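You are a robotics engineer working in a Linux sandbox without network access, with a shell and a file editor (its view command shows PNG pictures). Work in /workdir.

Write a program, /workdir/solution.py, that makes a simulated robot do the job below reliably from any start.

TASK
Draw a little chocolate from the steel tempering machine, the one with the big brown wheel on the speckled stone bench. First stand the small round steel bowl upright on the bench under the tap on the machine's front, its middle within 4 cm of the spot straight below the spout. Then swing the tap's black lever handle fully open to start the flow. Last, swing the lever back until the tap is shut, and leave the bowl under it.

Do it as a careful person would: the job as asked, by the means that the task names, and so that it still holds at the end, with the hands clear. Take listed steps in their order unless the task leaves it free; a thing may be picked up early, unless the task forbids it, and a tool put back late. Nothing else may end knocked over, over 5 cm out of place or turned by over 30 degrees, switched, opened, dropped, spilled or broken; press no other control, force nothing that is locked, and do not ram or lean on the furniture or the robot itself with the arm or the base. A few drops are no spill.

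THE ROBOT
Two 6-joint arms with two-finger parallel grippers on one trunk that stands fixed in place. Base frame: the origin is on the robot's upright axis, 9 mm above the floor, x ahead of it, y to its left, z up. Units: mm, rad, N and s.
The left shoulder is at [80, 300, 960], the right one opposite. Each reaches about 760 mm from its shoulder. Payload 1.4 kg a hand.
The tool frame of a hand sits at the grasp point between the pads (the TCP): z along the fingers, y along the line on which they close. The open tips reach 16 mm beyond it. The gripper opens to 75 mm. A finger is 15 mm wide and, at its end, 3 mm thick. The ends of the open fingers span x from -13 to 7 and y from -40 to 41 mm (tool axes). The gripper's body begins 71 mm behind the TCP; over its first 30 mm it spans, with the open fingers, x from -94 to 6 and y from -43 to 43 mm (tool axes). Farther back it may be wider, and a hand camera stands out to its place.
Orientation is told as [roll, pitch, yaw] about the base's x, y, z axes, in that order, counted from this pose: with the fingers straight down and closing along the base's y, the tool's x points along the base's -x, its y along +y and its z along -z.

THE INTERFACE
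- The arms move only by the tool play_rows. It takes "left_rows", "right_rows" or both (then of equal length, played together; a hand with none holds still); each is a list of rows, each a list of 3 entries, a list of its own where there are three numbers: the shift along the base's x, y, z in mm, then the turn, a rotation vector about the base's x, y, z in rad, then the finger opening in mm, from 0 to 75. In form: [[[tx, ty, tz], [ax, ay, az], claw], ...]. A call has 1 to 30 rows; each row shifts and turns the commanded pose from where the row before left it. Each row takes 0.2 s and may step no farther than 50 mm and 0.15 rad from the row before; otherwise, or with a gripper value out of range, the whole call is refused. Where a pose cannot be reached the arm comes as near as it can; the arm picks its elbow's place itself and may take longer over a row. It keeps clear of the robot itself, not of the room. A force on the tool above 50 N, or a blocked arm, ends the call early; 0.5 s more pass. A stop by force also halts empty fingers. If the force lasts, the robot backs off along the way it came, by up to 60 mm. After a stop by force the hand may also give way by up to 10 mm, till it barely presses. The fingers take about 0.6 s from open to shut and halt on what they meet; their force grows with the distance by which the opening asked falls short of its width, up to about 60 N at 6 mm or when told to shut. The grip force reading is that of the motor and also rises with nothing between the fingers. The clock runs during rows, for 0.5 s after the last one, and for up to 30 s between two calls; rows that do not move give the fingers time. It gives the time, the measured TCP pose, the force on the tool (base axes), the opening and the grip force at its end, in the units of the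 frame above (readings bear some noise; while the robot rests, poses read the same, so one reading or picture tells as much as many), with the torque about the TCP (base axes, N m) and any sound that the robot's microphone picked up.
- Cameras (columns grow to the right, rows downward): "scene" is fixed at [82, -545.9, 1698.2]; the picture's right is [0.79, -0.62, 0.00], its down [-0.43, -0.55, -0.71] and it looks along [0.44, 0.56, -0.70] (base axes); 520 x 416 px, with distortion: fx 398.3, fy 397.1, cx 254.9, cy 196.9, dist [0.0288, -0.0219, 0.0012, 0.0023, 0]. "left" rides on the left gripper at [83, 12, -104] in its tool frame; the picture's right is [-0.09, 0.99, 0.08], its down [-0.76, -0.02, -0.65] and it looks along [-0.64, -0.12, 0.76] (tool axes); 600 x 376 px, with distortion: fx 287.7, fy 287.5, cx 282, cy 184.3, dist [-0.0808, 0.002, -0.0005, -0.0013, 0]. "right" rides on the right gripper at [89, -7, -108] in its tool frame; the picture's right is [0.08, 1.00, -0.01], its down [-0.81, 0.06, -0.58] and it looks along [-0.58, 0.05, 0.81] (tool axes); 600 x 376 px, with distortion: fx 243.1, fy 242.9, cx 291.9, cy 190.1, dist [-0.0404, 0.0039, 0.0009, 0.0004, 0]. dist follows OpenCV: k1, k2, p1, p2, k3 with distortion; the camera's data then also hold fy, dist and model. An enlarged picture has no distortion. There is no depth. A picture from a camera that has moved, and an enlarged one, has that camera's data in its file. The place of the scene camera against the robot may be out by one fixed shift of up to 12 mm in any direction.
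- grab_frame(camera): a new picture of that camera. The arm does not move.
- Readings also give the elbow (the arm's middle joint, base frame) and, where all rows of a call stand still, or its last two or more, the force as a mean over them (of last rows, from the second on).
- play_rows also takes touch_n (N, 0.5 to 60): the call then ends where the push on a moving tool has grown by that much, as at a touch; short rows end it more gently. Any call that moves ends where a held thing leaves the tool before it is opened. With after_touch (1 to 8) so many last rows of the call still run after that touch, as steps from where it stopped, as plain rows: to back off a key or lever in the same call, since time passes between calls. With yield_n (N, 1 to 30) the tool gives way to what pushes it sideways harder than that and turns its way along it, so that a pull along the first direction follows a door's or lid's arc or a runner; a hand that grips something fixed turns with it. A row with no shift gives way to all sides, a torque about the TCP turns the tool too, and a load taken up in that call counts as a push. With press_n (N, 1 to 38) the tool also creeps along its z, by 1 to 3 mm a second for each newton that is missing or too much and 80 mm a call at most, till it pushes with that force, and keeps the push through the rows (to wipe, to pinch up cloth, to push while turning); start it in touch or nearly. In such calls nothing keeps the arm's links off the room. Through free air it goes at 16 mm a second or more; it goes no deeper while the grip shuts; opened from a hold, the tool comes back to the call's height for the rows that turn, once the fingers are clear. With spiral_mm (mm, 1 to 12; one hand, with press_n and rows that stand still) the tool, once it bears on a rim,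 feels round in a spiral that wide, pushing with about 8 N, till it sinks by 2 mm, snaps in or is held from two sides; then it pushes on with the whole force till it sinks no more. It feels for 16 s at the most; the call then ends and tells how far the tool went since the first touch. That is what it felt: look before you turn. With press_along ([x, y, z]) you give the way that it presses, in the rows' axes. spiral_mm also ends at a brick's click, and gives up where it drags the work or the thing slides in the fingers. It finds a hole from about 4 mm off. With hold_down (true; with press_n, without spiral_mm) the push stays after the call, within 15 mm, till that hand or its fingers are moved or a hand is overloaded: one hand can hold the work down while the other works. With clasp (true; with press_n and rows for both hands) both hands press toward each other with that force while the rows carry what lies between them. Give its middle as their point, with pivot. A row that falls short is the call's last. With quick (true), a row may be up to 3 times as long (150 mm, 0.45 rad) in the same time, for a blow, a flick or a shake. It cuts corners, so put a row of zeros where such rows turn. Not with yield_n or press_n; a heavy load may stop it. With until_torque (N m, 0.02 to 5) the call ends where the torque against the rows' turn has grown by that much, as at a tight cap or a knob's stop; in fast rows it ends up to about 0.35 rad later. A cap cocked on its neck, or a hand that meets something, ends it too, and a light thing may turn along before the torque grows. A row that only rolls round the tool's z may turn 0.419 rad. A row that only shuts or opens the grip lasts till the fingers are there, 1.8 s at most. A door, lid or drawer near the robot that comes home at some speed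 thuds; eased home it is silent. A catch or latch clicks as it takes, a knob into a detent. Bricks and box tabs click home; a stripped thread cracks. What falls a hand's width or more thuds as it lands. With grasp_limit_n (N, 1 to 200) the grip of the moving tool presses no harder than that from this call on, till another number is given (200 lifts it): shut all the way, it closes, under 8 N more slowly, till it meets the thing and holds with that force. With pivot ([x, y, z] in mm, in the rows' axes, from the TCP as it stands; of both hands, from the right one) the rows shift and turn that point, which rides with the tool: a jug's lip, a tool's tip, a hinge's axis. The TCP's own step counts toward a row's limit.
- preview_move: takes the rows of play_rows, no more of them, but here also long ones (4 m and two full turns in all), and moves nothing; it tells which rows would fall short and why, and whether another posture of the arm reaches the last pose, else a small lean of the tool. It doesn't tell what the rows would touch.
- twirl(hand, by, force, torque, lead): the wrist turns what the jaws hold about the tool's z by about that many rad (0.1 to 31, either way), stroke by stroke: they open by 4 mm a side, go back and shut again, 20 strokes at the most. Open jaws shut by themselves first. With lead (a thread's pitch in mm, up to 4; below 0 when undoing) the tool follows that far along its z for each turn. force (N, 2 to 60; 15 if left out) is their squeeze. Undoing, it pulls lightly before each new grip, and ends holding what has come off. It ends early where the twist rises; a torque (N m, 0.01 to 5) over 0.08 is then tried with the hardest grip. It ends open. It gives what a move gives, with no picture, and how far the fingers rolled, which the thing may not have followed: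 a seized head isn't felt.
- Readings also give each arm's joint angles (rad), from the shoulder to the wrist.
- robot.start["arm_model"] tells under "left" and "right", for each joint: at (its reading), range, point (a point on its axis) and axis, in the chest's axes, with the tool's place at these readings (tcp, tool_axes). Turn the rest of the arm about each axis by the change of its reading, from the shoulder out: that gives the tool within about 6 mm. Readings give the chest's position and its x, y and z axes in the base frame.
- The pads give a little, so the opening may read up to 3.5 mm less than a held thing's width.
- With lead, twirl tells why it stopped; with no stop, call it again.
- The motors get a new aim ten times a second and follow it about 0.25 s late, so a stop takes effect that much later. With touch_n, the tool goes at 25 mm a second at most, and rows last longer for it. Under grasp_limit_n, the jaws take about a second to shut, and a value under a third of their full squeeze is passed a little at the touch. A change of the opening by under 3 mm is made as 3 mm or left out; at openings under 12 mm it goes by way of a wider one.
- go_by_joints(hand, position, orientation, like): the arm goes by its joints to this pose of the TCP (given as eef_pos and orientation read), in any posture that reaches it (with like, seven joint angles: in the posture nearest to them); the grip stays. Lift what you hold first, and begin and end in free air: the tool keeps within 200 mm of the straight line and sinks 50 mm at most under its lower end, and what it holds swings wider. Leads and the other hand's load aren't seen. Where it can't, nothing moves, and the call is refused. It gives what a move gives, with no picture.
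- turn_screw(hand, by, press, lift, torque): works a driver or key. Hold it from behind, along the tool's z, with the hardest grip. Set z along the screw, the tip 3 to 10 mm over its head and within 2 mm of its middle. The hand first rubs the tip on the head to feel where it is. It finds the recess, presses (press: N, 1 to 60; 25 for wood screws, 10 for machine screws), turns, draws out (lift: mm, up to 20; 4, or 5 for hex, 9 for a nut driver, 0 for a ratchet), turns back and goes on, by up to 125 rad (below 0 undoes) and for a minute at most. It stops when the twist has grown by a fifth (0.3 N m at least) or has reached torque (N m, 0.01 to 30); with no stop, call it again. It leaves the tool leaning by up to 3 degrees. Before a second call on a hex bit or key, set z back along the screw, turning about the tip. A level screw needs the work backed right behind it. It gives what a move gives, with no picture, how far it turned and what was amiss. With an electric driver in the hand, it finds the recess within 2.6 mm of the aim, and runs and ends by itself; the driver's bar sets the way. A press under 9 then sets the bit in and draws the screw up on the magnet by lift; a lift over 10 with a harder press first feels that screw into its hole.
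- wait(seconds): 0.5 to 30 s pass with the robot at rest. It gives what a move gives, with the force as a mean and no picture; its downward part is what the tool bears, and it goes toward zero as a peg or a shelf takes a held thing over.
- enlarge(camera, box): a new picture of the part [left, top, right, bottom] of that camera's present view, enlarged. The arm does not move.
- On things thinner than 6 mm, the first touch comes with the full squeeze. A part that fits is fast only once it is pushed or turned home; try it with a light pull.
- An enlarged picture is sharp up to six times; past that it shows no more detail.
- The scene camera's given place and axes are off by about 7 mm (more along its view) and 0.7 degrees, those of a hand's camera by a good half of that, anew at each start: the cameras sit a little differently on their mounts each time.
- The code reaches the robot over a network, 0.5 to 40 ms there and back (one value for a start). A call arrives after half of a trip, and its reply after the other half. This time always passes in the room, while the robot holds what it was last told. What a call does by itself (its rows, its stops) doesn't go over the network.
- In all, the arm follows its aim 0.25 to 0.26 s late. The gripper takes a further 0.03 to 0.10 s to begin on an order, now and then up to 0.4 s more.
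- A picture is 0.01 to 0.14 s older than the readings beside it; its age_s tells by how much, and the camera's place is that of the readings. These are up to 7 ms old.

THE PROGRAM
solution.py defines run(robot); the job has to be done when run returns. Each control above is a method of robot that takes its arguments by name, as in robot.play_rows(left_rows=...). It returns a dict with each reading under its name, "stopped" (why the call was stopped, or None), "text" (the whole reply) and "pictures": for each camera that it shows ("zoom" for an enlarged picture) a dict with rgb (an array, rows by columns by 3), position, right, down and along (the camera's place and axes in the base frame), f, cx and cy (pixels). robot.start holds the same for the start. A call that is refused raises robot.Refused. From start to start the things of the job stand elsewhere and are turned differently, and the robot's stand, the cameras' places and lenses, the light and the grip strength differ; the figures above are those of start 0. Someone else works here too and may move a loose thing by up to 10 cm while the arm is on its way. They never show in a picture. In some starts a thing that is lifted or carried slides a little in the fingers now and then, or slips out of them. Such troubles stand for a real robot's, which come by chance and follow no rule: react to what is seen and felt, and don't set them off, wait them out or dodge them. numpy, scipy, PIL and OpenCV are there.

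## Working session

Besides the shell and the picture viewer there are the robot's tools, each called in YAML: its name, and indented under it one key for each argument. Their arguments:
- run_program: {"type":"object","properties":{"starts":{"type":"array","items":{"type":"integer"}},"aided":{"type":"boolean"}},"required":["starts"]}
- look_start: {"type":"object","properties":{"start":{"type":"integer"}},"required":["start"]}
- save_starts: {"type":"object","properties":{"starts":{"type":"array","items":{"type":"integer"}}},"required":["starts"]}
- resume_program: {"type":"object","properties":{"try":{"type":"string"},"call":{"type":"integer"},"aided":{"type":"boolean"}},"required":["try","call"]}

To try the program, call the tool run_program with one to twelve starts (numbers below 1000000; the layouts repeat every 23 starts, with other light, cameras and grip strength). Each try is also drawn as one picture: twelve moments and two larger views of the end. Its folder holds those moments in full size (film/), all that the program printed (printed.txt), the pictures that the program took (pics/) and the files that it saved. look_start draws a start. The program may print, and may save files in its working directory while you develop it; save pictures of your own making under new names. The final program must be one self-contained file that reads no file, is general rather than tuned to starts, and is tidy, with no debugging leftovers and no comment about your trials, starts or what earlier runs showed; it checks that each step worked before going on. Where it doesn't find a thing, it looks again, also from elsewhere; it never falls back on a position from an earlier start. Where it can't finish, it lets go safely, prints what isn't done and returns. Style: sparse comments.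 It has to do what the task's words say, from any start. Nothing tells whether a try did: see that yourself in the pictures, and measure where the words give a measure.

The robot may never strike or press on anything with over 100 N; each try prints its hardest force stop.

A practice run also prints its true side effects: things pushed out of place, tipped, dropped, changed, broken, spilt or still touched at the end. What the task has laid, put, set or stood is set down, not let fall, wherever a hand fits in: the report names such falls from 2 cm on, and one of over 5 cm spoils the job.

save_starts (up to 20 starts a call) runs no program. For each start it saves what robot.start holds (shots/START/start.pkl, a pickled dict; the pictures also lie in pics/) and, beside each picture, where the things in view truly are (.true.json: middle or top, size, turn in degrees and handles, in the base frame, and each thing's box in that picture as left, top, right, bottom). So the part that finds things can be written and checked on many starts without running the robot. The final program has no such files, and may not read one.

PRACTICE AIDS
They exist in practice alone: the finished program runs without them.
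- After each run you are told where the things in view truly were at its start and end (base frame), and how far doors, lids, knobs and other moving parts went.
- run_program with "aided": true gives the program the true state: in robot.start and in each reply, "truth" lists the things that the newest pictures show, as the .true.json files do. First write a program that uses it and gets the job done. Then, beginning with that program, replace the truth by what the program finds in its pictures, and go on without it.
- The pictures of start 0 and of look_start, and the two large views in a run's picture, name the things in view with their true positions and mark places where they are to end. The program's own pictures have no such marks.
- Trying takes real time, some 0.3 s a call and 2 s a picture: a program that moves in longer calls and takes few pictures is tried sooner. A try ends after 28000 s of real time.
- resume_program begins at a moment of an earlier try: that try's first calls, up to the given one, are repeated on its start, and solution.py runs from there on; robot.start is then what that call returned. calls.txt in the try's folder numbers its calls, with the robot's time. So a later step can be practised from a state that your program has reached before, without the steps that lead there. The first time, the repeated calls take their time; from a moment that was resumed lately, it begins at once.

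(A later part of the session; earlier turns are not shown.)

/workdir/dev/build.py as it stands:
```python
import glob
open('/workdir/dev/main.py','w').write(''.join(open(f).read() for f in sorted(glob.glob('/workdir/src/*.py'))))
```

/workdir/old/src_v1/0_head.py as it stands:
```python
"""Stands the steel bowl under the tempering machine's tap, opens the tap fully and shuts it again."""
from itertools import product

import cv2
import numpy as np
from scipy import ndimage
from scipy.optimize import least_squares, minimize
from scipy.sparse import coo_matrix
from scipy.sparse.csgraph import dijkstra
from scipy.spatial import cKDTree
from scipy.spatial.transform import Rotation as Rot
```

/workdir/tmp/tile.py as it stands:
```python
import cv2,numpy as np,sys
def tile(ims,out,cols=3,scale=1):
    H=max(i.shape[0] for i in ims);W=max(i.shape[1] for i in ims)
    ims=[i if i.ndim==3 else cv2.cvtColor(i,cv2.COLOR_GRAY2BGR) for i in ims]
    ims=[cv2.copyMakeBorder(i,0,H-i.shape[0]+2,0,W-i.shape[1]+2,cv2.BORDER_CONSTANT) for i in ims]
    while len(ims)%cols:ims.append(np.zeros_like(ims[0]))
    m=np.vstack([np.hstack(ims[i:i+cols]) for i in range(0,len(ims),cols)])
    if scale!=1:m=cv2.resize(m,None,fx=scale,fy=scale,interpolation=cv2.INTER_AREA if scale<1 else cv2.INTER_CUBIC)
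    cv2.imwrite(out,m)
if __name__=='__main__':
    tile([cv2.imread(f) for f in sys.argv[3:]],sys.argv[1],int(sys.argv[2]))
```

```bash
cd /workdir && ls && wc -l src/*.py && python dev/build.py && wc -l dev/main.py && cat dev/wrapper.py && grep -c '#DEBUG$' dev/main.py
```

```text
dev
old
pics
runs
shots
solution.py
src
start0
tmp
   13 src/0_head.py
  112 src/a_kin.py
   80 src/b_view.py
  215 src/c_bench.py
  153 src/d_find.py
  165 src/e_room.py
  150 src/f_arm.py
  213 src/g_job.py
 1101 total
1101 dev/main.py
import sys; sys.path[:0]=['/workdir/dev','/workdir/tmp']
import main, pickle, resource
from main import *
from proxy import Proxy
from tile import tile
def run(robot):
    robot=Proxy(robot); G=[]; g=Job.glance
    def say(*a):
        robot.log(*a)
        if str(a[0]).startswith(('Stopped','The bowl')): print(*a)
    main.print=say
    def glance(job,vs):
        rs=g(job,vs); t=job.tap
        for r in rs:
            im=r.rgb[...,::-1].copy(); im[r.clear!=cv2.erode(r.clear,disc(1))]=(0,0,255)
            for P in (t.top,t.pivot,t.spot+.4*t.height*UP,t.pivot+t.length*t.lever(OPEN)): cv2.circle(im,tuple(r.project(P).astype(int)),2,(0,255,0),-1)
            G.append(im)
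        return rs
    Job.glance=glance
    main.run(robot)
    robot.log('maxrss',resource.getrusage(0).ru_maxrss//1000)
    if G: tile(G[::2]+G[1::2],'glances.png',len(G)//2,0.5)
8
```

```bash
cd /workdir && cat src/0_head.py src/a_kin.py src/b_view.py src/c_bench.py
```

```text
"""Stands the steel bowl under the tempering machine's tap, opens the tap fully and shuts it again."""
from contextlib import suppress
from itertools import product

import cv2
import numpy as np
from scipy import ndimage
from scipy.optimize import least_squares, minimize
from scipy.sparse import coo_matrix
from scipy.sparse.csgraph import dijkstra
from scipy.spatial import cKDTree
from scipy.spatial.transform import Rotation as Rot

UP = np.array([0.0, 0.0, 1.0])
DOWN_POSE = np.diag([-1.0, 1.0, -1.0])
SIDE = {"left": 1.0, "right": -1.0}
UPPER, FORE, BEND, WRIST, HAND, OFFSET = 264.0, 252.3, 0.2407, 74.1, 166.2, 44.0
LIMITS = np.array([[-2.5, 2.5], [-1.536, 2.059], [0.42, 3.054], [-1.536, 1.536], [-1.536, 1.536], [-2.059, 2.059]])
STIFFNESS = np.repeat([80e3, 10e3], 3)  # N mm a radian
FLAW = np.repeat([0.04, 0.04, 3.0, 0.005], 3)  # likely errors of the joints, and of the camera's place and turn
RAISED = np.array([0.0, 0.0, 1.62, 1.48, 0.0, 0.0])
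PARKED = np.array([0.0, -0.4, 1.1, 1.48, 0.0, 0.0])
BENCH_GUESS, TALLEST, SIDE_WALL = 910.0, 260.0, 490.0
WALL, LIFT, GAPE = 0.2, 26.0, 50.0  # slope of the bowl's wall, carrying height, opening of the fingers
OPEN, STAND_OFF, BITE = 0.87, 75.0, 5.0  # the lever's swing; how far before it the hand pauses, and beyond it grips
FINGER = ((-3, 2, 10, 8), (-8, 4, -8, 12), (-14, 8, -32, 20), (-22, 10, -56, 28), (-60, 5, -62, 25))


class Trouble(Exception):
    pass


def unit(v):
    v = np.asarray(v, float)
    return v / np.maximum(np.linalg.norm(v, axis=-1, keepdims=True), 1e-9)


def turn(rotvec):
    return Rot.from_rotvec(rotvec).as_matrix()


def rotvec(R):
    return Rot.from_matrix(R).as_rotvec()


def dot(a, b):
    return np.sum(a * b, axis=-1)


def arm_base(hand):
    return np.array([60.0, 300.0 * SIDE[hand], 960.0])


def heading(a):
    return np.stack([np.cos(a), np.sin(a), np.zeros_like(a)], -1)


def forward(hand, q):
    """TCP place and axes for joints (swing, shoulder, elbow, wrist pitch, wrist yaw, roll)."""
    out = heading(q[..., 0])
    lean, elbow, pitch, yaw, roll = (q[..., k, None] for k in range(1, 6))
    side = np.cross(UP, out)
    upper, fore, d = (np.sin(a) * out + np.cos(a) * UP for a in (lean, lean + elbow - BEND, lean + elbow + pitch))
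    z = np.cos(yaw) * d + np.sin(yaw) * side
    x0 = np.cross(side, d)
    x = np.cos(roll) * x0 + np.sin(roll) * np.cross(z, x0)
    p = arm_base(hand) + 20 * out + UPPER * upper + FORE * fore + WRIST * d + HAND * z + OFFSET * x
    return p, np.stack([x, np.cross(z, x), z], -1)


def inverse(hand, p, R, offsets=0.0, least_fold=0.0):
    """Joints, their least distance from a limit (below 0: out of reach) and the link ends."""
    x, z = R[..., 0], R[..., 2]
    base = arm_base(hand)
    w5 = p - OFFSET * x - HAND * z
    swing = np.arctan2(w5[..., 1] - base[1], w5[..., 0] - base[0])
    out = heading(swing)
    side = np.cross(UP, out)
    yaw = np.arcsin(np.clip(dot(z, side), -1, 1))
    d = unit(z - dot(z, side)[..., None] * side)
    w4 = w5 - WRIST * d
    shoulder = base + 20 * out
    r, h = dot(w4 - shoulder, out), w4[..., 2] - base[2]
    span = np.hypot(r, h)
    fold = np.maximum(np.arccos(np.clip((span**2 - UPPER**2 - FORE**2) / (2 * UPPER * FORE), -1, 1)), least_fold)
    lean = np.arctan2(r, h) - np.arctan2(FORE * np.sin(fold), UPPER + FORE * np.cos(fold))
    pitch = np.pi / 2 - np.arctan2(d[..., 2], dot(d, out))
    x0 = np.cross(side, d)
    roll = np.arctan2(dot(np.cross(x0, x), z), dot(x0, x))
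    q = np.stack([swing, lean, fold + BEND, pitch - lean - fold - BEND, yaw, roll], -1) - offsets
    margin = np.minimum(q - LIMITS[:, 0], LIMITS[:, 1] - q).min(-1)
    margin = np.min([margin, fold - 0.15, (dot(w5 - base, out) - 60) / 200], 0)
    elbow = shoulder + UPPER * (np.sin(lean)[..., None] * out + np.cos(lean)[..., None] * UP)
    return q, margin, (shoulder, elbow, w4, w5)


def pose_of(r, hand):
    return np.array(r[hand + "_eef_pos"], float), Rot.from_euler("xyz", r[hand + "_orientation"]).as_matrix() @ DOWN_POSE


def balls(hand, p, R, opening, eye):
    """Spheres (centres, radii) that cover the arm, beginning at the fingertips."""
    o = opening / 2
    rigid = [(x, s * (o + y), z, r) for x, y, z, r in FINGER for s in (1, -1)]
    rigid += [(x, y, -86, 34) for x in (-20, -68) for y in (20, -20)] + [(-44, 0, -125, 36), (-44, 0, -166, 38)]
    rigid += [(*eye, 22), (*(eye * 0.7 + [0, 0, -36]), 12), (*(eye * 0.35 + [0, 0, -78]), 12)]
    rigid = np.array(rigid, float)
    _, _, (shoulder, elbow, w4, w5) = inverse(hand, p, R)
    under = unit(np.cross(np.cross(UP, w5 - arm_base(hand)), w5 - w4))
    links = [(w5 - 65 * under, 42), (w4, 45), (elbow, 50)]
    links += [(elbow + k * (end - elbow), r) for end, r in ((w4, 34), (shoulder, 42)) for k in (0.25, 0.5, 0.75)]
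    centres = np.concatenate([p[..., None, :] + rigid[:, :3] @ np.swapaxes(R, -1, -2), np.stack([c for c, _ in links], -2)], -2)
    return centres, np.r_[rigid[:, 3], [r for _, r in links]]


def trunk_gap(P):
    x, y, z = P[..., 0], np.abs(P[..., 1]), P[..., 2]
    return np.minimum(np.max([x - 150, y - 400, z - 900], 0), np.linalg.norm([x - 60, y - 300, z - 935], axis=0) - 70)


def own_gap(centres, radii):
    """The hand's distance from the trunk and from its own upper arm."""
    hand, upper = centres[..., :20, :], centres[..., None, -3:, :]
    gap = np.minimum(trunk_gap(hand), np.linalg.norm(hand[..., None, :] - upper, axis=-1).min(-1) - radii[-1])
    return (gap - radii[:20]).min(-1)


def blur(image, sigma):
    return cv2.GaussianBlur(image, (0, 0), sigma)


def disc(radius):
    return cv2.getStructuringElement(cv2.MORPH_ELLIPSE, (2 * radius + 1, 2 * radius + 1))


def sample(image, uv):
    return ndimage.map_coordinates(image, [uv[..., 1], uv[..., 0]], np.float32, order=1)


class View:
    """An undistorted picture with its camera; the columns of R are right, down and along."""

    def __init__(self, rgb, f, centre, p, R):
        self.rgb, self.f, self.centre, self.p, self.R = rgb, f, np.asarray(centre, float), p, R
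        self.read = (p, R)
        self.clear = np.ones(rgb.shape[:2], np.uint8)
        self.arm = self.joints = None

    @classmethod
    def of(cls, pic):
        R = np.stack([pic["right"], pic["down"], pic["along"]], 1)
        return cls(pic["rgb"], pic["f"], (pic["cx"], pic["cy"]), np.array(pic["position"], float), turn(rotvec(R)))

    def project(self, P):
        d = (P - self.p) @ self.R
        uv = self.centre + self.f * d[..., :2] / np.maximum(d[..., 2:], 1.0)
        return np.where(d[..., 2:] > 1.0, uv, -1e4)

    def on_level(self, uv, z):
        d = (uv - self.centre) / self.f
        d = np.concatenate([d, np.ones_like(d[..., :1])], -1) @ self.R.T
        return self.p + d * (z - self.p[2]) / np.minimum(d[..., 2:], -1e-3)

    def shade(self):
        return np.log(self.rgb.mean(2, dtype=np.float32) + 12)

    def hide(self, corners):
        if ((corners - self.p) @ self.R[:, 2]).min() > 2:
            cv2.fillConvexPoly(self.clear, cv2.convexHull(self.project(corners).astype(np.int32)), 0)

    def hide_gripper(self, p, R, opening):
        self.hide(p + np.array(list(product((-94, 8), (-45, 45), (-69, -112)))) @ R.T)
        cuts = ((-8, 4, 4, 18), (-16, 7, 10, -10), (-50, 8, 25, -46), (-94, 8, 27, -72))
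        for s in (1, -1):
            self.hide(p + np.array([(x, s * (opening / 2 + y), z) for *xs, thick, z in cuts for x in xs for y in (-2, thick)]) @ R.T)

    def hide_balls(self, centres, radii):
        t = np.linspace(0, 2 * np.pi, 16)[:, None]
        for c, r in zip(centres, radii):
            a = unit(np.cross(c - self.p, self.R[:, 0]))
            self.hide(c + (r + 12) * (np.cos(t) * a + np.sin(t) * np.cross(unit(c - self.p), a)))


def mosaic(robot, camera, tiles=3):
    """The camera's whole view in grey, pieced together from enlarged parts."""
    h, w = robot.start["pictures"][camera]["rgb"].shape[:2]
    parts = []
    for i, j in product(range(tiles), repeat=2):
        box = np.clip(np.array([j * w, i * h, (j + 1) * w, (i + 1) * h]) / tiles + [-3, -3, 3, 3], 0, [w, h, w, h])
        parts.append(View.of(robot.enlarge(camera=camera, box=box.tolist())["pictures"]["zoom"]))
    f = min(v.f for v in parts) * 1.1
    spans = [np.array([-v.centre, v.rgb.shape[1::-1] - v.centre - 1]) * f / v.f for v in parts]
    low, high = np.min(spans, (0, 1)), np.max(spans, (0, 1))
    size = tuple((high - low).astype(int))
    total, weight = np.zeros((2, *size[::-1]), np.float32)
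    for v, span in zip(parts, spans):
        A = np.c_[np.eye(2) * f / v.f, span[0] - low]
        fade = cv2.warpAffine(np.outer(*map(np.bartlett, v.rgb.shape[:2])).astype(np.float32), A, size)
        grey = v.rgb.mean(2, dtype=np.float32)
        total += fade * cv2.warpAffine(grey, A, size, flags=cv2.INTER_CUBIC, borderMode=cv2.BORDER_REPLICATE)
        weight += fade
    grey = np.clip(total / np.maximum(weight, 1e-9) + 0.5, 0, 255).astype(np.uint8)
    view = View(grey[..., None], f, -low, parts[-1].p, parts[-1].R)
    view.clear = (weight > 0).astype(np.uint8)
    return view


class Sheet:
    """A level grid along the bench: rows run away from the robot, columns to its left."""

    def __init__(self, yaw, z, deep=(330, 1030), wide=(-640, 640), cell=1.25):
        self.yaw, self.z, self.cell = yaw, z, cell
        self.inward, self.left = heading(yaw), heading(yaw + np.pi / 2)
        self.origin = deep[0] * self.inward + wide[0] * self.left + z * UP
        self.size = (int((wide[1] - wide[0]) / cell), int((deep[1] - deep[0]) / cell))

    def points(self, uv):
        return self.origin + self.cell * (uv[..., :1] * self.left + uv[..., 1:] * self.inward)

    def cells(self, P):
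        return (P - self.origin) @ np.stack([self.left, self.inward], 1) / self.cell

    def warp(self, view, image):
        K = np.array([[view.f, 0, view.centre[0]], [0, view.f, view.centre[1]], [0, 0, 1]])
        H = K @ view.R.T @ np.stack([self.left * self.cell, self.inward * self.cell, self.origin - view.p], 1)
        flat = cv2.warpPerspective(image, H, self.size, flags=cv2.INTER_LINEAR | cv2.WARP_INVERSE_MAP)
        flat[np.add.outer(H[2, 1] * np.arange(self.size[1]), H[2, 0] * np.arange(self.size[0])) + H[2, 2] < 1] = 0
        return flat

    def grain(self, view, scales=(1.0, 4.0, 5.0)):
        """The fine pattern of the bench as seen from above, and its strength."""
        fine, coarse, patch = np.array(scales) / self.cell
        shade = self.warp(view, view.shade())
        band = (blur(shade, fine) - blur(shade, coarse)) * cv2.erode(self.warp(view, view.clear), disc(4))
        strength = np.sqrt(blur(band**2, patch))
        return band / (strength + 0.02), strength


def speckled(grain, cell):
    """Where the pattern is strong in every direction."""
    gx, gy = (cv2.Sobel(grain, cv2.CV_32F, k, 1 - k, scale=0.125 / cell) for k in (1, 0))
    xx, yy, xy = (blur(m, 5.0 / cell) for m in (gx * gx, gy * gy, gx * gy))
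    weakest = (xx + yy) / 2 - np.hypot((xx - yy) / 2, xy)
    return cv2.morphologyEx((weakest > 0.025).astype(np.uint8), cv2.MORPH_OPEN, disc(int(16 / cell)))


def rough_yaw(scene):
    """The way from the robot to the nearest edge of the speckled bench."""
    sheet = Sheet(0.0, BENCH_GUESS, (-200, 1100), (-950, 950), 1.5)
    grain, strength = sheet.grain(scene)
    mask = cv2.morphologyEx(speckled(grain, sheet.cell) & (strength > 0.035), cv2.MORPH_OPEN, disc(20))
    count, labels, stats, _ = cv2.connectedComponentsWithStats(mask)
    if count < 2:
        return None
    top = (labels == 1 + stats[1:, 4].argmax()).astype(np.uint8)
    ys, xs = np.nonzero(top > cv2.erode(top, disc(1)))
    real = cv2.erode(sheet.warp(scene, scene.clear), disc(12))[ys, xs] > 0
    yaws = np.radians(np.arange(-70.0, 71.0))
    depth = sheet.points(np.stack([xs, ys], 1)) @ heading(yaws).T
    nearest = depth.min(0)
    straight = (depth[real] < nearest + 12).sum(0)
    return yaws[np.argmax(straight + 2 * np.minimum(nearest, 300) + 0.2 * nearest)]


def to_bytes(grain):
    return np.clip(128 + 55 * grain, 0, 255).astype(np.uint8)


def features(grain, mask):
    smooth = np.abs(blur(grain, 1.5))
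    ys, xs = np.nonzero((smooth == cv2.dilate(smooth, disc(4))) & (mask > 0))
    if len(xs) < 20:
        return None
    keys, marks = cv2.SIFT_create().compute(to_bytes(grain), [cv2.KeyPoint(float(x), float(y), 4.0, 0.0) for x, y in zip(xs, ys)])
    return np.array([k.pt for k in keys]), unit(marks - marks.mean(0)).astype(np.float32)


def match(a, b):
    """Pairs of like speckles in two patterns that may lie far apart."""
    if a is None or b is None:
        return None
    likeness = a[1] @ b[1].T
    best = likeness.argmax(1)
    mine = np.arange(len(best))
    good = mine[(likeness.argmax(0)[best] == mine) & (np.linalg.norm(a[0] - b[0][best], axis=1) < 300)]
    good = good[np.argsort(-likeness[good, best[good]])[:1200]]
    if len(good) < 25:
        return None
    pa, pb = a[0][good], b[0][best[good]]
    joint = np.c_[pa / 40, (pb - pa) / 10]
    backed = cKDTree(joint).query_ball_point(joint, 1.0, return_length=True) >= 3
    if backed.sum() < 25:
        return None
    pa, pb = pa[backed], pb[backed]
    H, inside = cv2.findHomography(pa, pb, cv2.RANSAC, 2.0, maxIters=4000)
    if H is None or inside.sum() < 25:
        return None
    return pa[inside.ravel() > 0], pb[inside.ravel() > 0]


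def track(a, b):
    """Sub-pixel pairs between two patterns that nearly coincide."""
    alike = blur(blur(a, 1.0) * blur(b, 1.0), 6.0) > 0.12
    ys, xs = np.nonzero(alike[8::16, 8::16])
    if len(xs) < 12:
        return None
    pa = np.stack([xs, ys], 1).astype(np.float32) * 16 + 8
    pb, found, _ = cv2.calcOpticalFlowPyrLK(to_bytes(a), to_bytes(b), pa, None, winSize=(19, 19), maxLevel=0)
    good = (found.ravel() > 0) & (np.linalg.norm(pa - pb, axis=1) < 2.5)
    return (pa[good], pb[good]) if good.sum() >= 12 else None


def adjust(free, fixed, links, z):
    """Fits the free views' poses, the arms' errors and at first the bench's height so that linked pixels meet on the bench."""
    arms = list({v.arm.hand: v.arm for v in free if v.arm}.values())
    before = [(v.p, v.R) for v in free]

    def misfit(x):
        level = z if fixed else z + 10 * x[0]
        errors = [x[:1] / 50, x[1 + 6 * len(free):]]
        for arm, flaw in zip(arms, errors[1].reshape(-1, 12)):
            arm.flaw = flaw * FLAW
        for v, (p, R), d in zip(free, before, x[1:].reshape(-1, 6)):
            v.p, v.R = p + 10 * d[:3], turn(0.03 * d[3:]) @ R
        for v in free + [v for v in fixed if v.arm in arms]:
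            p, R = v.arm.camera_pose(v.joints) if v.arm else v.read
            mm, rad = (2.0, 0.008) if v.arm else (7.0, 0.01)
            errors += [(v.p - p) / mm, rotvec(v.R @ R.T) / rad]
        for a, b, ua, ub in links:
            gap = (a.on_level(ua, level) - b.on_level(ub, level))[:, :2].ravel()
            gap *= (a.read[0][2] - z) / (a.p[2] - level) / 0.7
            errors.append(gap / (1 + gap**2 / 4) ** 0.25)
        return np.concatenate(errors)

    x = np.concatenate([np.zeros(1 + 6 * len(free))] + [arm.flaw / FLAW for arm in arms])
    fit = least_squares(misfit, x, method="lm", max_nfev=30 * len(x), xtol=1e-4, ftol=1e-4)
    misfit(fit.x)
    return z if fixed else z + 10 * fit.x[0]


class Frame:
    """Coordinates on the bench: inward, to the left and above its top."""

    def __init__(self, yaw, edge, z):
        self.yaw, self.edge, self.z = yaw, edge, z
        self.inward, self.left = heading(yaw), heading(yaw + np.pi / 2)
        self.axes = np.array([self.inward, self.left, UP])

    def grid(self, *ticks):
        return np.stack(np.meshgrid(*ticks, indexing="ij"), -1) @ self.axes + self.z * UP

    def local(self, P):
        return (P - self.z * UP) @ self.axes.T


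class Bench:
    """The speckled top. Its pattern tells where each picture was taken and where nothing stands."""

    def __init__(self, yaw):
        self.sheet = Sheet(yaw, BENCH_GUESS)
        self.views, self.top = [], np.zeros(self.sheet.size[::-1], np.uint8)

    def add(self, views):
        """Places the new views against the known ones and returns those that could be placed."""
        for v in self.views:
            v.rgb = v.clear = v.edges = None
        for v in views:
            if v.arm:
                v.p, v.R = v.arm.camera_pose(v.joints)
        for fine in (False, True) if self.views else (False, False, True):
            for v in views:
                v.grain = self.sheet.grain(v)[0]
                v.marks = features(v.grain, speckled(v.grain, self.sheet.cell))
            links = []
            for k, a in enumerate(views):
                for b in self.views[:7] + views[:k]:
                    pair = track(a.grain, b.grain) if fine else match(a.marks, b.marks)
                    if pair:
                        pa, pb = (self.sheet.points(p[::1 + len(p) // 120]) for p in pair)
                        links.append((a, b, a.project(pa), b.project(pb)))
            if not links:
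                return []
            self.sheet = Sheet(self.sheet.yaw, adjust(views, self.views, links, self.sheet.z))
        for v in views:
            v.grain, v.marks = (None, None) if len(self.views) >= 7 else (self.sheet.grain(v)[0], v.marks)
        self.mark_bare(views)
        views = [v for v in views if v.bare.sum() * self.sheet.cell**2 > 6000]
        self.views = self.views[:7] + self.views[7:][-7:] + views
        self.top = np.max([self.top] + [v.bare for v in views], 0)
        return views

    def mark_bare(self, views):
        """Notes for each view where it shows the same speckles as some other view."""
        patch = 5.0 / self.sheet.cell
        for v in views:
            band = self.sheet.grain(v, (1.5, 3.5, 3.0))[0]
            v.band, v.power = np.float16(band), np.float16(np.sqrt(blur(band**2, patch) + 0.01))
            v.seen = cv2.erode(self.sheet.warp(v, v.clear), disc(6))
        ground = self.sheet.points(np.stack(np.meshgrid(*(np.linspace(0, n, 64) for n in self.sheet.size)), -1))
        for v in views:
            alike, band, power = 0.0, np.float32(v.band), np.float32(v.power)
            for o in self.views + views:
                apart = cv2.resize(np.linalg.norm(unit(ground - v.p) - unit(ground - o.p), axis=-1), self.sheet.size) > 0.2
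                alike = np.maximum(alike, apart * blur(band * o.band, patch) / (power * o.power))
            bare = cv2.morphologyEx((alike > 0.75).astype(np.uint8), cv2.MORPH_OPEN, disc(4))
            v.bare = ndimage.binary_propagation(cv2.erode(bare, disc(12)), mask=bare).astype(np.uint8)

    def behind(self, view, P):
        """The cells of the sheet that lie behind the points as the view sees them."""
        drop = np.maximum(view.p[2] - P[..., 2:], 1.0)
        return self.sheet.cells(view.p + (P - view.p) * (view.p[2] - self.sheet.z) / drop)

    def frame(self):
        """Axes square to the bench's front edge."""
        xs = np.flatnonzero(self.top.any(0))
        yaws = self.sheet.yaw + np.radians(np.arange(-25, 25, 0.2))
        depth = np.sort(self.sheet.points(np.c_[xs, self.top.argmax(0)[xs]]) @ heading(yaws).T, 0)
        half = len(xs) // 2
        i, k = np.unravel_index(np.argmin(depth[half:] - depth[:-half]), depth[half:].shape)
        return Frame(yaws[k], depth[i + half // 2, k], self.sheet.z)
```

```bash
cd /workdir && cat src/g_job.py
```

```text
class Job:
    def __init__(self, robot):
        self.robot = robot
        self.arms = [Arm(robot, hand) for hand in SIDE]
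        self.bench = self.tap = self.bowl = self.room = None
        self.missed, self.failed = np.zeros(3), []
        self.placed = self.opened = self.drawn = False
        self.shut, self.openings = True, 0

    def snap(self, holder=None):
        return self.without_robot(mosaic(self.robot, holder.hand if holder else "scene"), holder)

    def glance(self, views):
        """Quick new pictures of the tap from cameras that haven't moved since the views were placed."""
        parts = []
        for view in views:
            camera = view.arm.hand if view.arm else "scene"
            lens = View.of(self.robot.start["pictures"][camera])
            lens.p, lens.R = view.p, view.R
            uv = lens.project(self.tap.spot + np.array(list(product((-110, 110), (-110, 110), (0, self.tap.height + 30)))))
            size = np.array(lens.rgb.shape[1::-1])
            box = np.r_[np.clip(uv.min(0) - 15, 0, size - 100), np.clip(uv.max(0) + 15, 100, size)]
            part = View.of(self.robot.enlarge(camera=camera, box=box.tolist())["pictures"]["zoom"])
            part.p, part.R = view.p, view.R
            part.edges = edge_ways(part, self.bench.sheet.z)
            parts.append(self.without_robot(part, view.arm))
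        self.bench.mark_bare(parts)
        return parts

    def without_robot(self, view, holder):
        for arm in self.arms:
            if arm is holder:
                R = view.R @ arm.eye[1].T
                p = view.p - R @ arm.eye[0]
                view.arm, view.joints = arm, inverse(arm.hand, p, R)[0]
                view.hide_gripper(p, R, arm.width())
            else:
                view.hide_balls(*balls(arm.hand, *arm.pose(), arm.width(), arm.eye[0]))
        return view

    def place_views(self, views):
        views = self.bench.add(views)
        for v in views:
            v.edges = edge_ways(v, self.bench.sheet.z)
        return views

    def raise_arms(self):
        for arm in self.arms:
            keep = arm.joints() * [1, 0, 0, 0, 0, 1]
            arm.swing(RAISED + keep, PARKED + keep, PARKED, opening=0)

    def park(self, arm):
        arm.drift = np.zeros(3)
        if not any(arm.travel(self.room, PARKED, arm.opening) for _ in range(3)):
            raise Trouble(f"the {arm.hand} arm can't get back")

    def survey(self):
        """Finds the bench, the tap, the bowl and what stands near; looks from other places if that fails."""
        for attempt in range(4):
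            views = [self.snap()]
            if self.tap is None:
                yaw = rough_yaw(views[0])
                self.bench = Bench((0.0, 0.0, 0.7, -0.7)[attempt] if yaw is None or attempt > 1 else yaw)
            for arm in self.arms:
                postures = arm.lookouts(self.tap.frame.yaw if self.tap else self.bench.sheet.yaw, 3 + 2 * attempt)[-4:]
                for q in sorted(postures, key=lambda q: q[5]):
                    arm.swing(q, opening=0)
                    views.append(self.snap(arm))
                arm.swing(PARKED)
            views = self.place_views(views)
            if len(views) > 2:
                self.tap = self.tap or find_tap(views, self.bench.frame())
                self.bowl = self.tap and find_bowl(self.bench, views, self.tap.frame)
                if self.bowl:
                    self.room = Room(self.bench, views, self.tap, self.bowl)
                    return
        raise Trouble("the bowl isn't to be seen" if self.tap else "the tap isn't to be seen")

    def bowl_shift(self, views):
        """The small error of the bowl's place; None if it is gone from there, unless it has proved to be merely hidden."""
        bowl = fit_bowl(self.bench, views, self.bowl, True)
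        shift = bowl.foot - self.bowl.foot
        print("close", len(views), shift, [round(float(rim_fit([v], bowl)), 2) for v in views])  #DEBUG
        if any(rim_fit([v], bowl) > 0.42 for v in views):
            return shift if np.linalg.norm(shift) < 8 else None
        hidden = np.linalg.norm(self.missed - self.bowl.foot) < 5
        self.missed = self.bowl.foot
        return np.zeros(3) if hidden else None

    def carry(self):
        """Brings the bowl one stretch nearer to the tap, or leaves it where it is if it has moved or slips."""
        failed_here = [hold for foot, hold in self.failed if np.linalg.norm(foot - self.bowl.foot) < 25]
        hold, poses = plan_carry(self.room, self.arms, self.tap, failed_here)
        arm, fine = hold[0], False
        print("plan", arm.hand, np.round(self.room.note[:3], 2).tolist(), self.room.note[3][[0, -1]].tolist())  #DEBUG
        if arm.travel(self.room, arm.nearest(*above(*poses[0])), GAPE):
            views = self.place_views([self.snap(), self.snap(arm)])
            if views and views[-1].arm:
                arm.drift = views[-1].p - arm.camera_pose(views[-1].joints)[0]
            shift = self.bowl_shift(views)
            fine = shift is None or self.lift_along(arm, [(p + k * shift, R) for (p, R), k in zip(poses, np.linspace(1, 0, len(poses)))])
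        if not fine:
            self.failed.append((self.bowl.foot, hold))
        self.park(arm)

    def lift_along(self, arm, poses):
        """Takes the bowl and sets it down at the last pose; if the way is blocked, back at the first."""
        fine = arm.settle(*above(*poses[0], 0.7)) and arm.settle(*poses[0]) and 0.8 < arm.fingers(0) < 15
        if fine:
            lifted = [(p + LIFT * UP, R) for p, R in poses]
            if not arm.move(lifted, 14.0) and arm.width() > 0.8:
                fine = False
                arm.move(lifted[np.argmin([np.linalg.norm(p - arm.pose()[0]) for p, _ in lifted])::-1], 14.0)
            if arm.width() > 0.8:
                arm.settle(*poses[-1 if fine else 0], 8.0)
        arm.fingers(GAPE - 10)
        arm.move([above(*arm.pose())])
        return fine

    def place_bowl(self):
        for _ in range(9):
            self.survey()
            self.placed = np.linalg.norm(self.bowl.foot - self.tap.spot) < 30
            print("bowl", self.tap.frame.axes @ (self.bowl.foot - self.tap.spot), self.bowl.radius, self.bowl.height)  #DEBUG
            if self.placed:
                return
            self.carry()
        raise Trouble("the bowl didn't come to stand under the tap")

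    def swing_lever(self, arm, hold, end):
        """Swings the held lever to one end, and tells whether it was felt to stop there."""
        tap, way = self.tap, 1 if end else -1
        angle = tap.angle_of(*arm.pose())
        poses = list(zip(*lever_pose(tap, np.linspace(angle, end, 5)[1:], *hold)))
        (p, R), onward = poses[-1], way * tap.lever(end / 3 + np.pi / 2)
        for push in range(8, 36, 4):
            free = arm.move(poses + [(p + (0.7 * push - 1) * onward, R)], 16.0, push * onward)
            last, angle, poses = angle, tap.angle_of(*arm.pose()), []
            there = max(way * (angle - end), way * (last - end)) > -0.2
            print("   lever", push, round(float(np.degrees(angle)), 1), round(float(np.linalg.norm(arm.force()))))  #DEBUG
            if not free or np.linalg.norm(arm.force()) > 42 or there and push > 12 and way * (angle - last) < 0.03:
                return there and arm.width() > 8
        return False

    def work_lever(self, arm, hold, angle):
        """Takes the lever where it stands, swings it open if it is shut, swings it home and lets go."""
        for _ in range(3):
            pose = lever_pose(self.tap, angle, *hold)
            held = arm.settle(*before(*pose)) and arm.settle(*pose) and 8 < arm.fingers(0) < 28
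            if held:
                if self.shut:
                    self.openings += 1
                    self.opened |= self.swing_lever(arm, hold, OPEN)
                self.shut = arm.width() > 8 and self.swing_lever(arm, hold, 0.0)
                arm.ease()
            angle = np.clip(self.tap.angle_of(*arm.pose()), 0, OPEN) if held else OPEN / 2
            arm.fingers(GAPE)
            arm.move([before(*arm.pose())], 25.0)
            if self.shut:
                return

    def draw(self):
        """Opens the tap fully and shuts it, unless the bowl has been moved meanwhile."""
        tap = self.tap
        arm, hold = plan_lever(self.room, self.arms, tap)
        print("lever", arm.hand, np.round(hold, 2).tolist())  #DEBUG
        other = next(a for a in self.arms if a is not arm)
        ready = arm.nearest(*before(*lever_pose(tap, 0.0, *hold)))
        other.swing(other.watch_posture(tap, arm, ready))
        views = self.place_views([self.snap(), self.snap(other)])
        first, angle = self.glance(views), 0.0
        for _ in range(3):
            if arm.travel(self.room, ready, GAPE) and (not self.shut or self.bowl_shift(self.glance(views)) is not None):
                self.work_lever(arm, hold, angle)
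            self.park(arm)
            now = self.glance(views)
            angle = np.clip(tap.angle_in(now) - tap.angle_in(first), 0, OPEN)
            print("tap", self.opened, self.shut, np.round([[tap.angle_in(g), self.bowl.brownness(g)] for g in (first, now)], 2).tolist())  #DEBUG
            self.shut = self.shut and angle < 0.03
            if self.shut:
                break
        self.drawn |= self.bowl.brownness(now) - self.bowl.brownness(first) > 0.12
        self.placed = self.opened and self.bowl_shift(now) is not None
        other.swing(PARKED)
        if not self.shut:
            raise Trouble("the lever didn't go back")

    def do(self):
        self.raise_arms()
        self.place_bowl()
        for _ in range(5):
            self.draw()
            if not self.placed:
                self.place_bowl()
            if self.opened and self.drawn:
                return
            if self.openings > 1:
                break
        raise Trouble("no chocolate was seen to flow" if self.opened else "the lever didn't swing fully open")


def run(robot):
    job = Job(robot)
    try:
        job.do()
    except (Trouble, robot.Refused) as trouble:
        steps = {"standing the bowl under the tap": job.placed, "drawing chocolate with the tap fully open": job.opened and job.drawn,
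                 "shutting the tap": job.shut}
        print(f"Stopped because {trouble}. Not done:", "; ".join(step for step, done in steps.items() if not done) or "clearing the hands")
    else:
        print("The bowl stands under the tap with chocolate in it, and the tap is shut.")
```

```bash
cd /workdir && cat src/d_find.py src/e_room.py
```

```text
def darkness(views, P, along=UP):
    """How much the points look, from all views, as if they lay in a thin black bar."""
    total, count = np.zeros(P.shape[:-1]), np.ones(P.shape[:-1])
    for v in views:
        shade = blur(v.shade(), 1.5)
        across = unit(np.cross(P - v.p, along))
        left, a, b, right = (sample(shade, v.project(P + d * across)) for d in (-15, -3, 3, 15))
        seen = sample(cv2.erode(v.clear, np.ones((31, 31)), borderValue=0), v.project(P))
        total += seen * np.tanh((np.minimum(left, right) - (a + b) / 2) / 0.5)
        count += seen
    return total / count


class Tap:
    """The tap's parts, in proportion to the height of its lever's top."""

    def __init__(self, frame, top):
        self.frame, self.top, self.height = frame, top, top[2] - frame.z
        self.length = 0.25 * self.height
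        self.pivot = top - self.length * UP
        self.spot = top - self.height * (UP + 0.036 * frame.inward)

    def lever(self, angle):
        angle = np.asarray(angle)[..., None]
        return np.cos(angle) * UP - np.sin(angle) * self.frame.inward

    def angle_of(self, p, R):
        deep, _, high = self.frame.axes @ (p - BITE * R[:, 2] - self.pivot)
        return np.arctan2(-deep, high)

    def angle_in(self, views):
        angles = np.arange(-0.2, OPEN + 0.2, 0.02)
        ways = self.lever(angles)[:, None]
        reach = np.linspace(0.3, 1.3, 21)
        bar = darkness(views, self.pivot + self.length * reach[:, None] * ways, ways) @ np.sign(1.02 - reach)
        return np.average(angles, weights=np.maximum(bar - bar.max() + 1, 0))


def find_tap(views, frame):
    """The tap, known by its upright black lever."""
    grid = frame.grid(frame.edge + np.arange(110, 270, 4.0), np.arange(-380, 340, 3.0), np.arange(140, 350, 6.0))
    score = np.concatenate([darkness(views, part) for part in np.array_split(grid, 3)])
    score = ndimage.uniform_filter1d(score, 9, axis=2, mode="constant")
    middle = grid[np.unravel_index(score.argmax(), score.shape)]
    bar = middle + np.arange(-20.0, 21.0, 4.0)[:, None] * UP
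    shifts = np.array(list(product(np.arange(-8.0, 8.5), np.arange(-8.0, 8.5), [0.0])))
    score = darkness(views, shifts[:, None] + bar).mean(1)
    middle = middle + np.average(shifts, 0, np.maximum(score - score.max() + 0.1, 0))
    rise = np.arange(0.0, 90.0)
    profile = darkness(views, middle + rise[:, None] * UP)
    top = middle + rise[np.argmax(np.cumsum(profile - score.max() / 2))] * UP
    return Tap(frame, top) if score.max() > 0.53 else None


class Bowl:
    PROFILE = np.array([(0.0, 0.45), (0.1, 0.62), (0.25, 0.75), (0.5, 0.88), (0.75, 0.95), (1.0, 1.0)])

    def __init__(self, foot, radius, height):
        self.foot, self.radius, self.height = foot, radius, height

    def grip(self, foot, way, tilt, flip):
        """The tool's pose that pinches the wall on the given side, leaning along the rim."""
        out = heading(way)
        wall, normal = -np.cos(WALL) * UP - np.sin(WALL) * out, np.cos(WALL) * out - np.sin(WALL) * UP
        y, z = flip * normal, np.cos(tilt) * wall - flip * np.sin(tilt) * np.cross(UP, out)
        return foot + self.height * UP + (self.radius - 3) * out + 16 * wall, np.stack([np.cross(y, z), y, z], -1)

    def outline(self, view, ways):
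        """The edge of what the bowl hides of the bench from the view, in each of the level directions."""
        rise, radius = self.PROFILE.T * [[self.height], [self.radius]]
        spread = 1 / (1 - rise / max(view.p[2] - self.foot[..., 2].flat[0], 1.2 * self.height))
        reach = self.foot - view.p
        k = np.argmax(((reach @ ways.T)[..., None] + radius) * spread, -1)
        return view.p + (reach[..., None, :] + radius[k, None] * ways) * spread[k, None]

    def brownness(self, views):
        """How much redder than blue the bowl's bottom looks where it is reddest."""
        rings = np.array([0.2, 0.4, 0.6])[:, None, None] * self.radius * heading(np.linspace(0, 2 * np.pi, 24))
        tints = [[0.0]]
        for v in views:
            uv = v.project(self.foot + 0.2 * self.height * UP + rings)
            red, blue = (sample(blur(v.rgb[..., k], 2.0), uv) + 4 for k in (0, 2))
            tints.append(np.log(red / blue)[sample(v.clear, uv) > 0.5])
        return np.percentile(np.concatenate(tints), 85)


def outline_fit(bench, views, bowl, gap):
    """The share of the outline with bare bench outside and none inside."""
    ways = heading(np.linspace(0, 2 * np.pi, 40, endpoint=False))
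    total, count = 0.0, 0.0
    for v in views:
        outline = bowl.outline(v, ways)
        inner, outer = (bench.sheet.cells(outline + d * ways) for d in (2.5 - gap, 2.5 + gap))
        weight = sample(v.seen, inner) * sample(v.seen, outer)
        inside = sample(v.bare, inner)
        weight *= np.maximum(sample(bench.top, outer), inside)
        total, count = total + np.mean(weight * (sample(v.bare, outer) - inside), -1), count + weight.mean(-1)
    return total / (count + 0.25)


def rim_fit(views, bowl):
    """How well the pictures' edges run along the rim."""
    ways = heading(np.linspace(0, 2 * np.pi, 120, endpoint=False))
    total, count = 0.0, 30.0
    for v in views:
        uv = v.project(bowl.foot + bowl.height * UP + bowl.radius * ways)
        along = unit(np.roll(uv, 1, 0) - np.roll(uv, -1, 0))
        seen = sample(v.clear, uv)
        total += seen @ (sample(v.edges[0], uv) * (along[:, 1]**2 - along[:, 0]**2) - sample(v.edges[1], uv) * 2 * along[:, 0] * along[:, 1])
        count += seen.sum()
    return total / count / 100


def edge_ways(view, z):
    """The direction of the picture's edges, as cosine and sine of the doubled angle in percent."""
    size = np.clip(0.45 * view.f / max(view.p[2] - z, 100), 1.0, 4.0)
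    shade = blur(view.shade(), size)
    gx, gy = (cv2.Sobel(shade, cv2.CV_32F, k, 1 - k, scale=size / 8) for k in (1, 0))
    power = blur(gx * gx + gy * gy, 1.5 * size) + 0.02**2
    return [np.rint(100 * blur(m, 1.5 * size) / power).astype(np.int8) for m in (gx * gx - gy * gy, 2 * gx * gy)]


def fit_bowl(bench, views, guess, known_size=False):
    def shaped(x):
        return Bowl(guess.foot + [x[0], x[1], 0], guess.radius + x[2], guess.height + x[3])

    def misfit(x, weight):
        bowl = shaped(x)
        outline = np.mean([outline_fit(bench, views, bowl, gap) for gap in (3.0, 6.0, 9.0)])
        odd = x[2:] @ x[2:] / 20 if known_size else (bowl.height / bowl.radius - 1.03) ** 2
        return odd - outline - weight * rim_fit(views, bowl)

    x = np.zeros(4)
    for weight in (0.0, 2.0):
        x = minimize(misfit, x, (weight,), "Nelder-Mead", options=dict(initial_simplex=x + 3.5 * np.eye(5, 4), xatol=0.2, fatol=0.01)).x
    return shaped(x)


def find_bowl(bench, views, frame):
    """The upright bowl, known by its outline against the bench and by its round rim."""
    places = frame.grid(frame.edge + np.arange(0, 420, 5.0), np.arange(-600, 600, 5.0), [0.0]).reshape(-1, 3)
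    places = places[np.max([sample(v.bare, bench.sheet.cells(places)) for v in views], 0) < 0.5]
    radii = (50.0, 56.0, 62.0, 68.0)
    scores = np.array([outline_fit(bench, views, Bowl(places, r, 1.03 * r), 9.0) for r in radii])
    for _ in range(8):
        k, i = np.unravel_index(scores.argmax(), scores.shape)
        scores[:, np.linalg.norm(places - places[i], axis=1) < 40] = -1
        bowl = fit_bowl(bench, views, Bowl(places[i], radii[k], 1.03 * radii[k]))
        if rim_fit(views, bowl) > 0.45 and 46 < bowl.radius < 76 and 0.8 < bowl.height / bowl.radius < 1.3:
            return bowl
    return None


def heights(bench, views, ground, bowl):
    """How high something other than the bowl may stand on each of the given points of the bench."""
    cells = bench.sheet.cells(ground)
    ways = heading(np.linspace(0, 2 * np.pi, 40))
    shown, shaded = 0, 0
    for v in views:
        shadow = cv2.fillConvexPoly(0 * v.seen, bench.sheet.cells(bowl.outline(v, ways) + 18 * ways).astype(np.int32), 1)
        shown, shaded = shown + sample(v.seen & (1 - shadow), cells), shaded + sample(shadow, cells)
    taken = ((shown > 1.5) | (shaded < 0.5)) & (np.linalg.norm(ground - bowl.foot, axis=-1) > bowl.radius + 10)
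    height = np.zeros(taken.shape)
    sure = [cv2.erode(v.bare, disc(5)) for v in views]
    for z in np.arange(0.0, TALLEST, 10.0):
        taken[taken] = np.max([sample(bare, bench.behind(v, ground[taken] + z * UP)) for v, bare in zip(views, sure)], 0) < 0.5
        height[taken] = z + 10
    height[height <= np.where(shaded > 0.5, 30, 10)] = 0
    return np.minimum(1.2 * ndimage.grey_dilation(ndimage.grey_opening(height, 3), 3), TALLEST)


def crowding(gap):
    return np.maximum(35 - gap, 0) ** 2 / 150 + np.maximum(12 - gap, 0) ** 2 / 4


class Room:
    """Distances to the bench, the machine and the other things."""

    CELL = np.array([5.0, 5.0, 10.0])

    def __init__(self, bench, views, tap, bowl):
        self.frame, self.bowl = tap.frame, bowl
        deep, wide, high = self.frame.local(tap.top)
        self.corner = np.array([self.frame.edge - 220, -630.0, 0.0])
        ticks = [np.arange(*span) for span in zip(self.corner, (deep + 90, 560, 400), self.CELL)]
        n, l, z = np.ix_(*ticks)
        height = heights(bench, views, self.frame.grid(*ticks[:2], [0.0])[:, :, 0], bowl)
        things = (z < height[..., None]) & (n > self.frame.edge + 8)
        machine = n > deep + 0.22 * high
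        dials = (n > deep + 0.14 * high) & (np.abs(l - wide - 0.8 * high) < 0.3 * high) & (z < 0.5 * high)
        spout = (n > deep - 22) & (np.abs(l - wide) < 18) & (z > 0.52 * high) & (z < high + 5)
        solid = things | machine | dials | spout | (l > SIDE_WALL)
        self.field = self.distances(solid, self.CELL)
        self.floor = self.distances(solid[..., ticks[2] < LIFT + bowl.height + 10].any(-1), self.CELL[:2])

    @staticmethod
    def distances(solid, cell):
        return ndimage.distance_transform_edt(~solid, cell) - ndimage.distance_transform_edt(solid, cell)

    def look_up(self, field, P):
        cells = (self.frame.local(P) - self.corner) / self.CELL
        return ndimage.map_coordinates(field, np.moveaxis(cells, -1, 0)[:field.ndim], order=1, mode="nearest")

    def bowl_gap(self, foot):
        return np.minimum(self.look_up(self.floor, foot), trunk_gap(foot + self.bowl.height * UP)) - self.bowl.radius

    def arm_gap(self, arm, p, R, opening, lowest=-8.0, fingers=True):
        centres, radii = balls(arm.hand, p, R, opening, arm.eye[0])
        n, _, z = np.moveaxis(self.frame.local(centres), -1, 0)
        gap = np.minimum(self.look_up(self.field, centres), np.maximum(self.frame.edge - 45 - n, z - lowest))
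        return np.minimum((gap - radii)[..., 0 if fingers else 8:].min(-1), own_gap(centres, radii) - 5)

    def strain(self, arm, p, R, *how):
        """The cost of poses that are near things or near the end of the arm's reach."""
        margin = arm.solve(p, R)[1]
        cost = np.full(margin.shape, np.inf)
        fine = margin > 0.04
        if fine.any():
            cost[fine] = crowding(self.arm_gap(arm, p[fine], R[fine], *how)) + 200 * np.maximum(0.3 - margin[fine], 0) ** 2
        return cost

    def route(self, arm, goal):
        """A posture on the way to the goal that keeps the empty arm clear."""
        start = arm.joints()
        middle = (start + goal) / 2
        via = middle + np.random.default_rng(0).normal(size=(400, 6)) * np.linspace(0, 0.6, 400)[:, None]
        share = np.linspace(0, 1, 16)[:, None, None]
        cost = 0
        for end in (start, goal):
            q = via + share * (end - via)
            p, R = forward(arm.hand, q + arm.flaw[:6])
            gap = self.arm_gap(arm, p, R, GAPE, self.bowl.height - 20)
            cramped = (inverse(arm.hand, *forward(arm.hand, q))[1] < 0.03) | (p[..., 0] < 120)
            cost += np.linalg.norm(end - via, axis=1) * np.mean(1 + crowding(gap - 20) + 500 * cramped, 0)
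        return via[np.argmin(cost)]


def above(p, R, share=1.0):
    return p + share * (32 * UP - 62 * R[..., 2]), R


def plan_carry(room, arms, tap, failed):
    """The first stretch of the cheapest way to the tap, on which the bowl may be set down and taken anew."""
    frame, bowl = room.frame, room.bowl
    start, goal = frame.local(bowl.foot), frame.local(tap.spot) - [12, 0, 0]
    spans = ((frame.edge - 100, max(start[0], goal[0]) + 20), (min(start[1], goal[1]) - 60, max(start[1], goal[1]) + 60))
    ticks = [np.union1d(g + 14 * np.arange((a - g) // 14, (b - g) / 14), [s]) for (a, b), s, g in zip(spans, start, goal)]
    feet = frame.grid(*ticks, [0.0])
    ways = np.linspace(0, 2 * np.pi, 36, endpoint=False)
    holds = list(product(arms, (-0.3, 0.0, 0.3, 0.55, 0.75, 0.9), (1, -1)))
    brink = np.clip((frame.edge + 55 - ticks[0]) / 10, 0, 5)[:, None, None]
    tight = crowding(room.bowl_gap(feet) + 5) + brink
    carry, take = (np.empty((len(holds),) + feet.shape[:2] + ways.shape) for _ in range(2))
    for k, (arm, tilt, flip) in enumerate(holds):
        p, R = bowl.grip(feet, ways, tilt, flip)
        R = np.broadcast_to(R, p.shape + (3,))
        carry[k] = 1 + tight + room.strain(arm, p + LIFT * UP, R, 6.0)
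        fine = np.isfinite(carry[k])
        take[k] = np.inf
        take[k][fine] = sum(60 * room.strain(arm, *above(p[fine], R[fine], share), GAPE) for share in (0, 1))
        take[k] += 400 + 60 * abs(tilt - 0.3) + 1000 * failed.count(holds[k])

    node = np.arange(carry.size).reshape(carry.shape)
    rest = carry.size + np.arange(feet[..., 0].size).reshape(feet.shape[:3])
    source, sink = rest[np.searchsorted(ticks[0], start[0]), np.searchsorted(ticks[1], start[1]), 0], rest.max() + 1
    miss = np.linalg.norm(feet - tap.spot, axis=-1)
    edges = [(node, rest, take + np.where(rest == source, 0, 60 * tight + 1000 * brink)),
             (rest, sink, np.where((miss < 27) & (rest != source), 1.5 * miss**2 + 1, np.inf)),
             (node, np.roll(node, 1, 3), 6 * (carry + np.roll(carry, 1, 3)))]
    lo, hi, whole = slice(None, -1), slice(1, None), slice(None)
    for a, b in (((lo, whole), (hi, whole)), ((whole, lo), (whole, hi)), ((lo, lo), (hi, hi)), ((lo, hi), (hi, lo))):
        length = np.linalg.norm(feet[a] - feet[b], axis=-1) + 0.1
        edges.append((node[(whole, *a)], node[(whole, *b)], length * (carry[(whole, *a)] + carry[(whole, *b)]) / 2))
    a, b, cost = (np.concatenate(part) for part in zip(*([np.broadcast_to(x, e[2].shape)[np.isfinite(e[2])] for x in e] for e in edges)))
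    total, towards = dijkstra(coo_matrix((cost, (a, b)), (sink + 1, sink + 1)).tocsr(), False, sink, True)
    if not np.isfinite(total[source]):
        raise Trouble("no arm can bring the bowl to the tap")

    path = [towards[source]]
    while towards[path[-1]] < carry.size:
        path.append(towards[path[-1]])
    k, i, j, w = np.unravel_index(path, carry.shape)
    way = np.c_[feet[i, j, 0], np.unwrap(ways[w])]
    for _ in range(2):
        way[1:-1] = (way[:-2] + 2 * way[1:-1] + way[2:]) / 4
    hold = holds[k[0]]
    room.note = (total[source], *hold[1:], way)  #DEBUG
    return hold, list(zip(*bowl.grip(way[:, :3], way[:, 3], *hold[1:])))


def before(p, R):
    return p - STAND_OFF * R[..., 2], R


def lever_pose(tap, angle, pitch, skew, follow):
    """The tool's pose that pinches the lever at the given angle."""
    lever = tap.lever(angle)
    dip = np.asarray(pitch - follow * np.clip(angle, 0, OPEN))[..., None]
    z = np.cos(dip) * heading(tap.frame.yaw + skew) - np.sin(dip) * UP
    y = unit(np.cross(lever, z))
    return tap.pivot + 0.72 * tap.length * lever + BITE * z, np.stack([np.cross(y, z), y, z], -1)


def plan_lever(room, arms, tap):
    best = (np.inf, None, None)
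    for arm, *hold in product(arms, np.arange(-0.15, 0.7, 0.15), np.arange(-0.6, 0.61, 0.15), (0.2, 0.4, 0.6)):
        pitch, skew, follow = hold
        if pitch - follow * OPEN > -0.4:
            p, R = lever_pose(tap, np.array([0.0, -0.2, 0.0, OPEN / 2, OPEN + 0.3]), *hold)
            p[0] -= STAND_OFF * R[0, :, 2]
            cost = room.strain(arm, p, R, GAPE, room.bowl.height - 25, False).mean() + 8 * skew**2 + 2 * abs(pitch) + abs(follow - 0.4)
            best = min(best, (cost, arm, hold), key=lambda option: option[0])
    if best[1] is None:
        raise Trouble("no arm can reach the lever")
    room.note = best  #DEBUG
    return best[1:]
```

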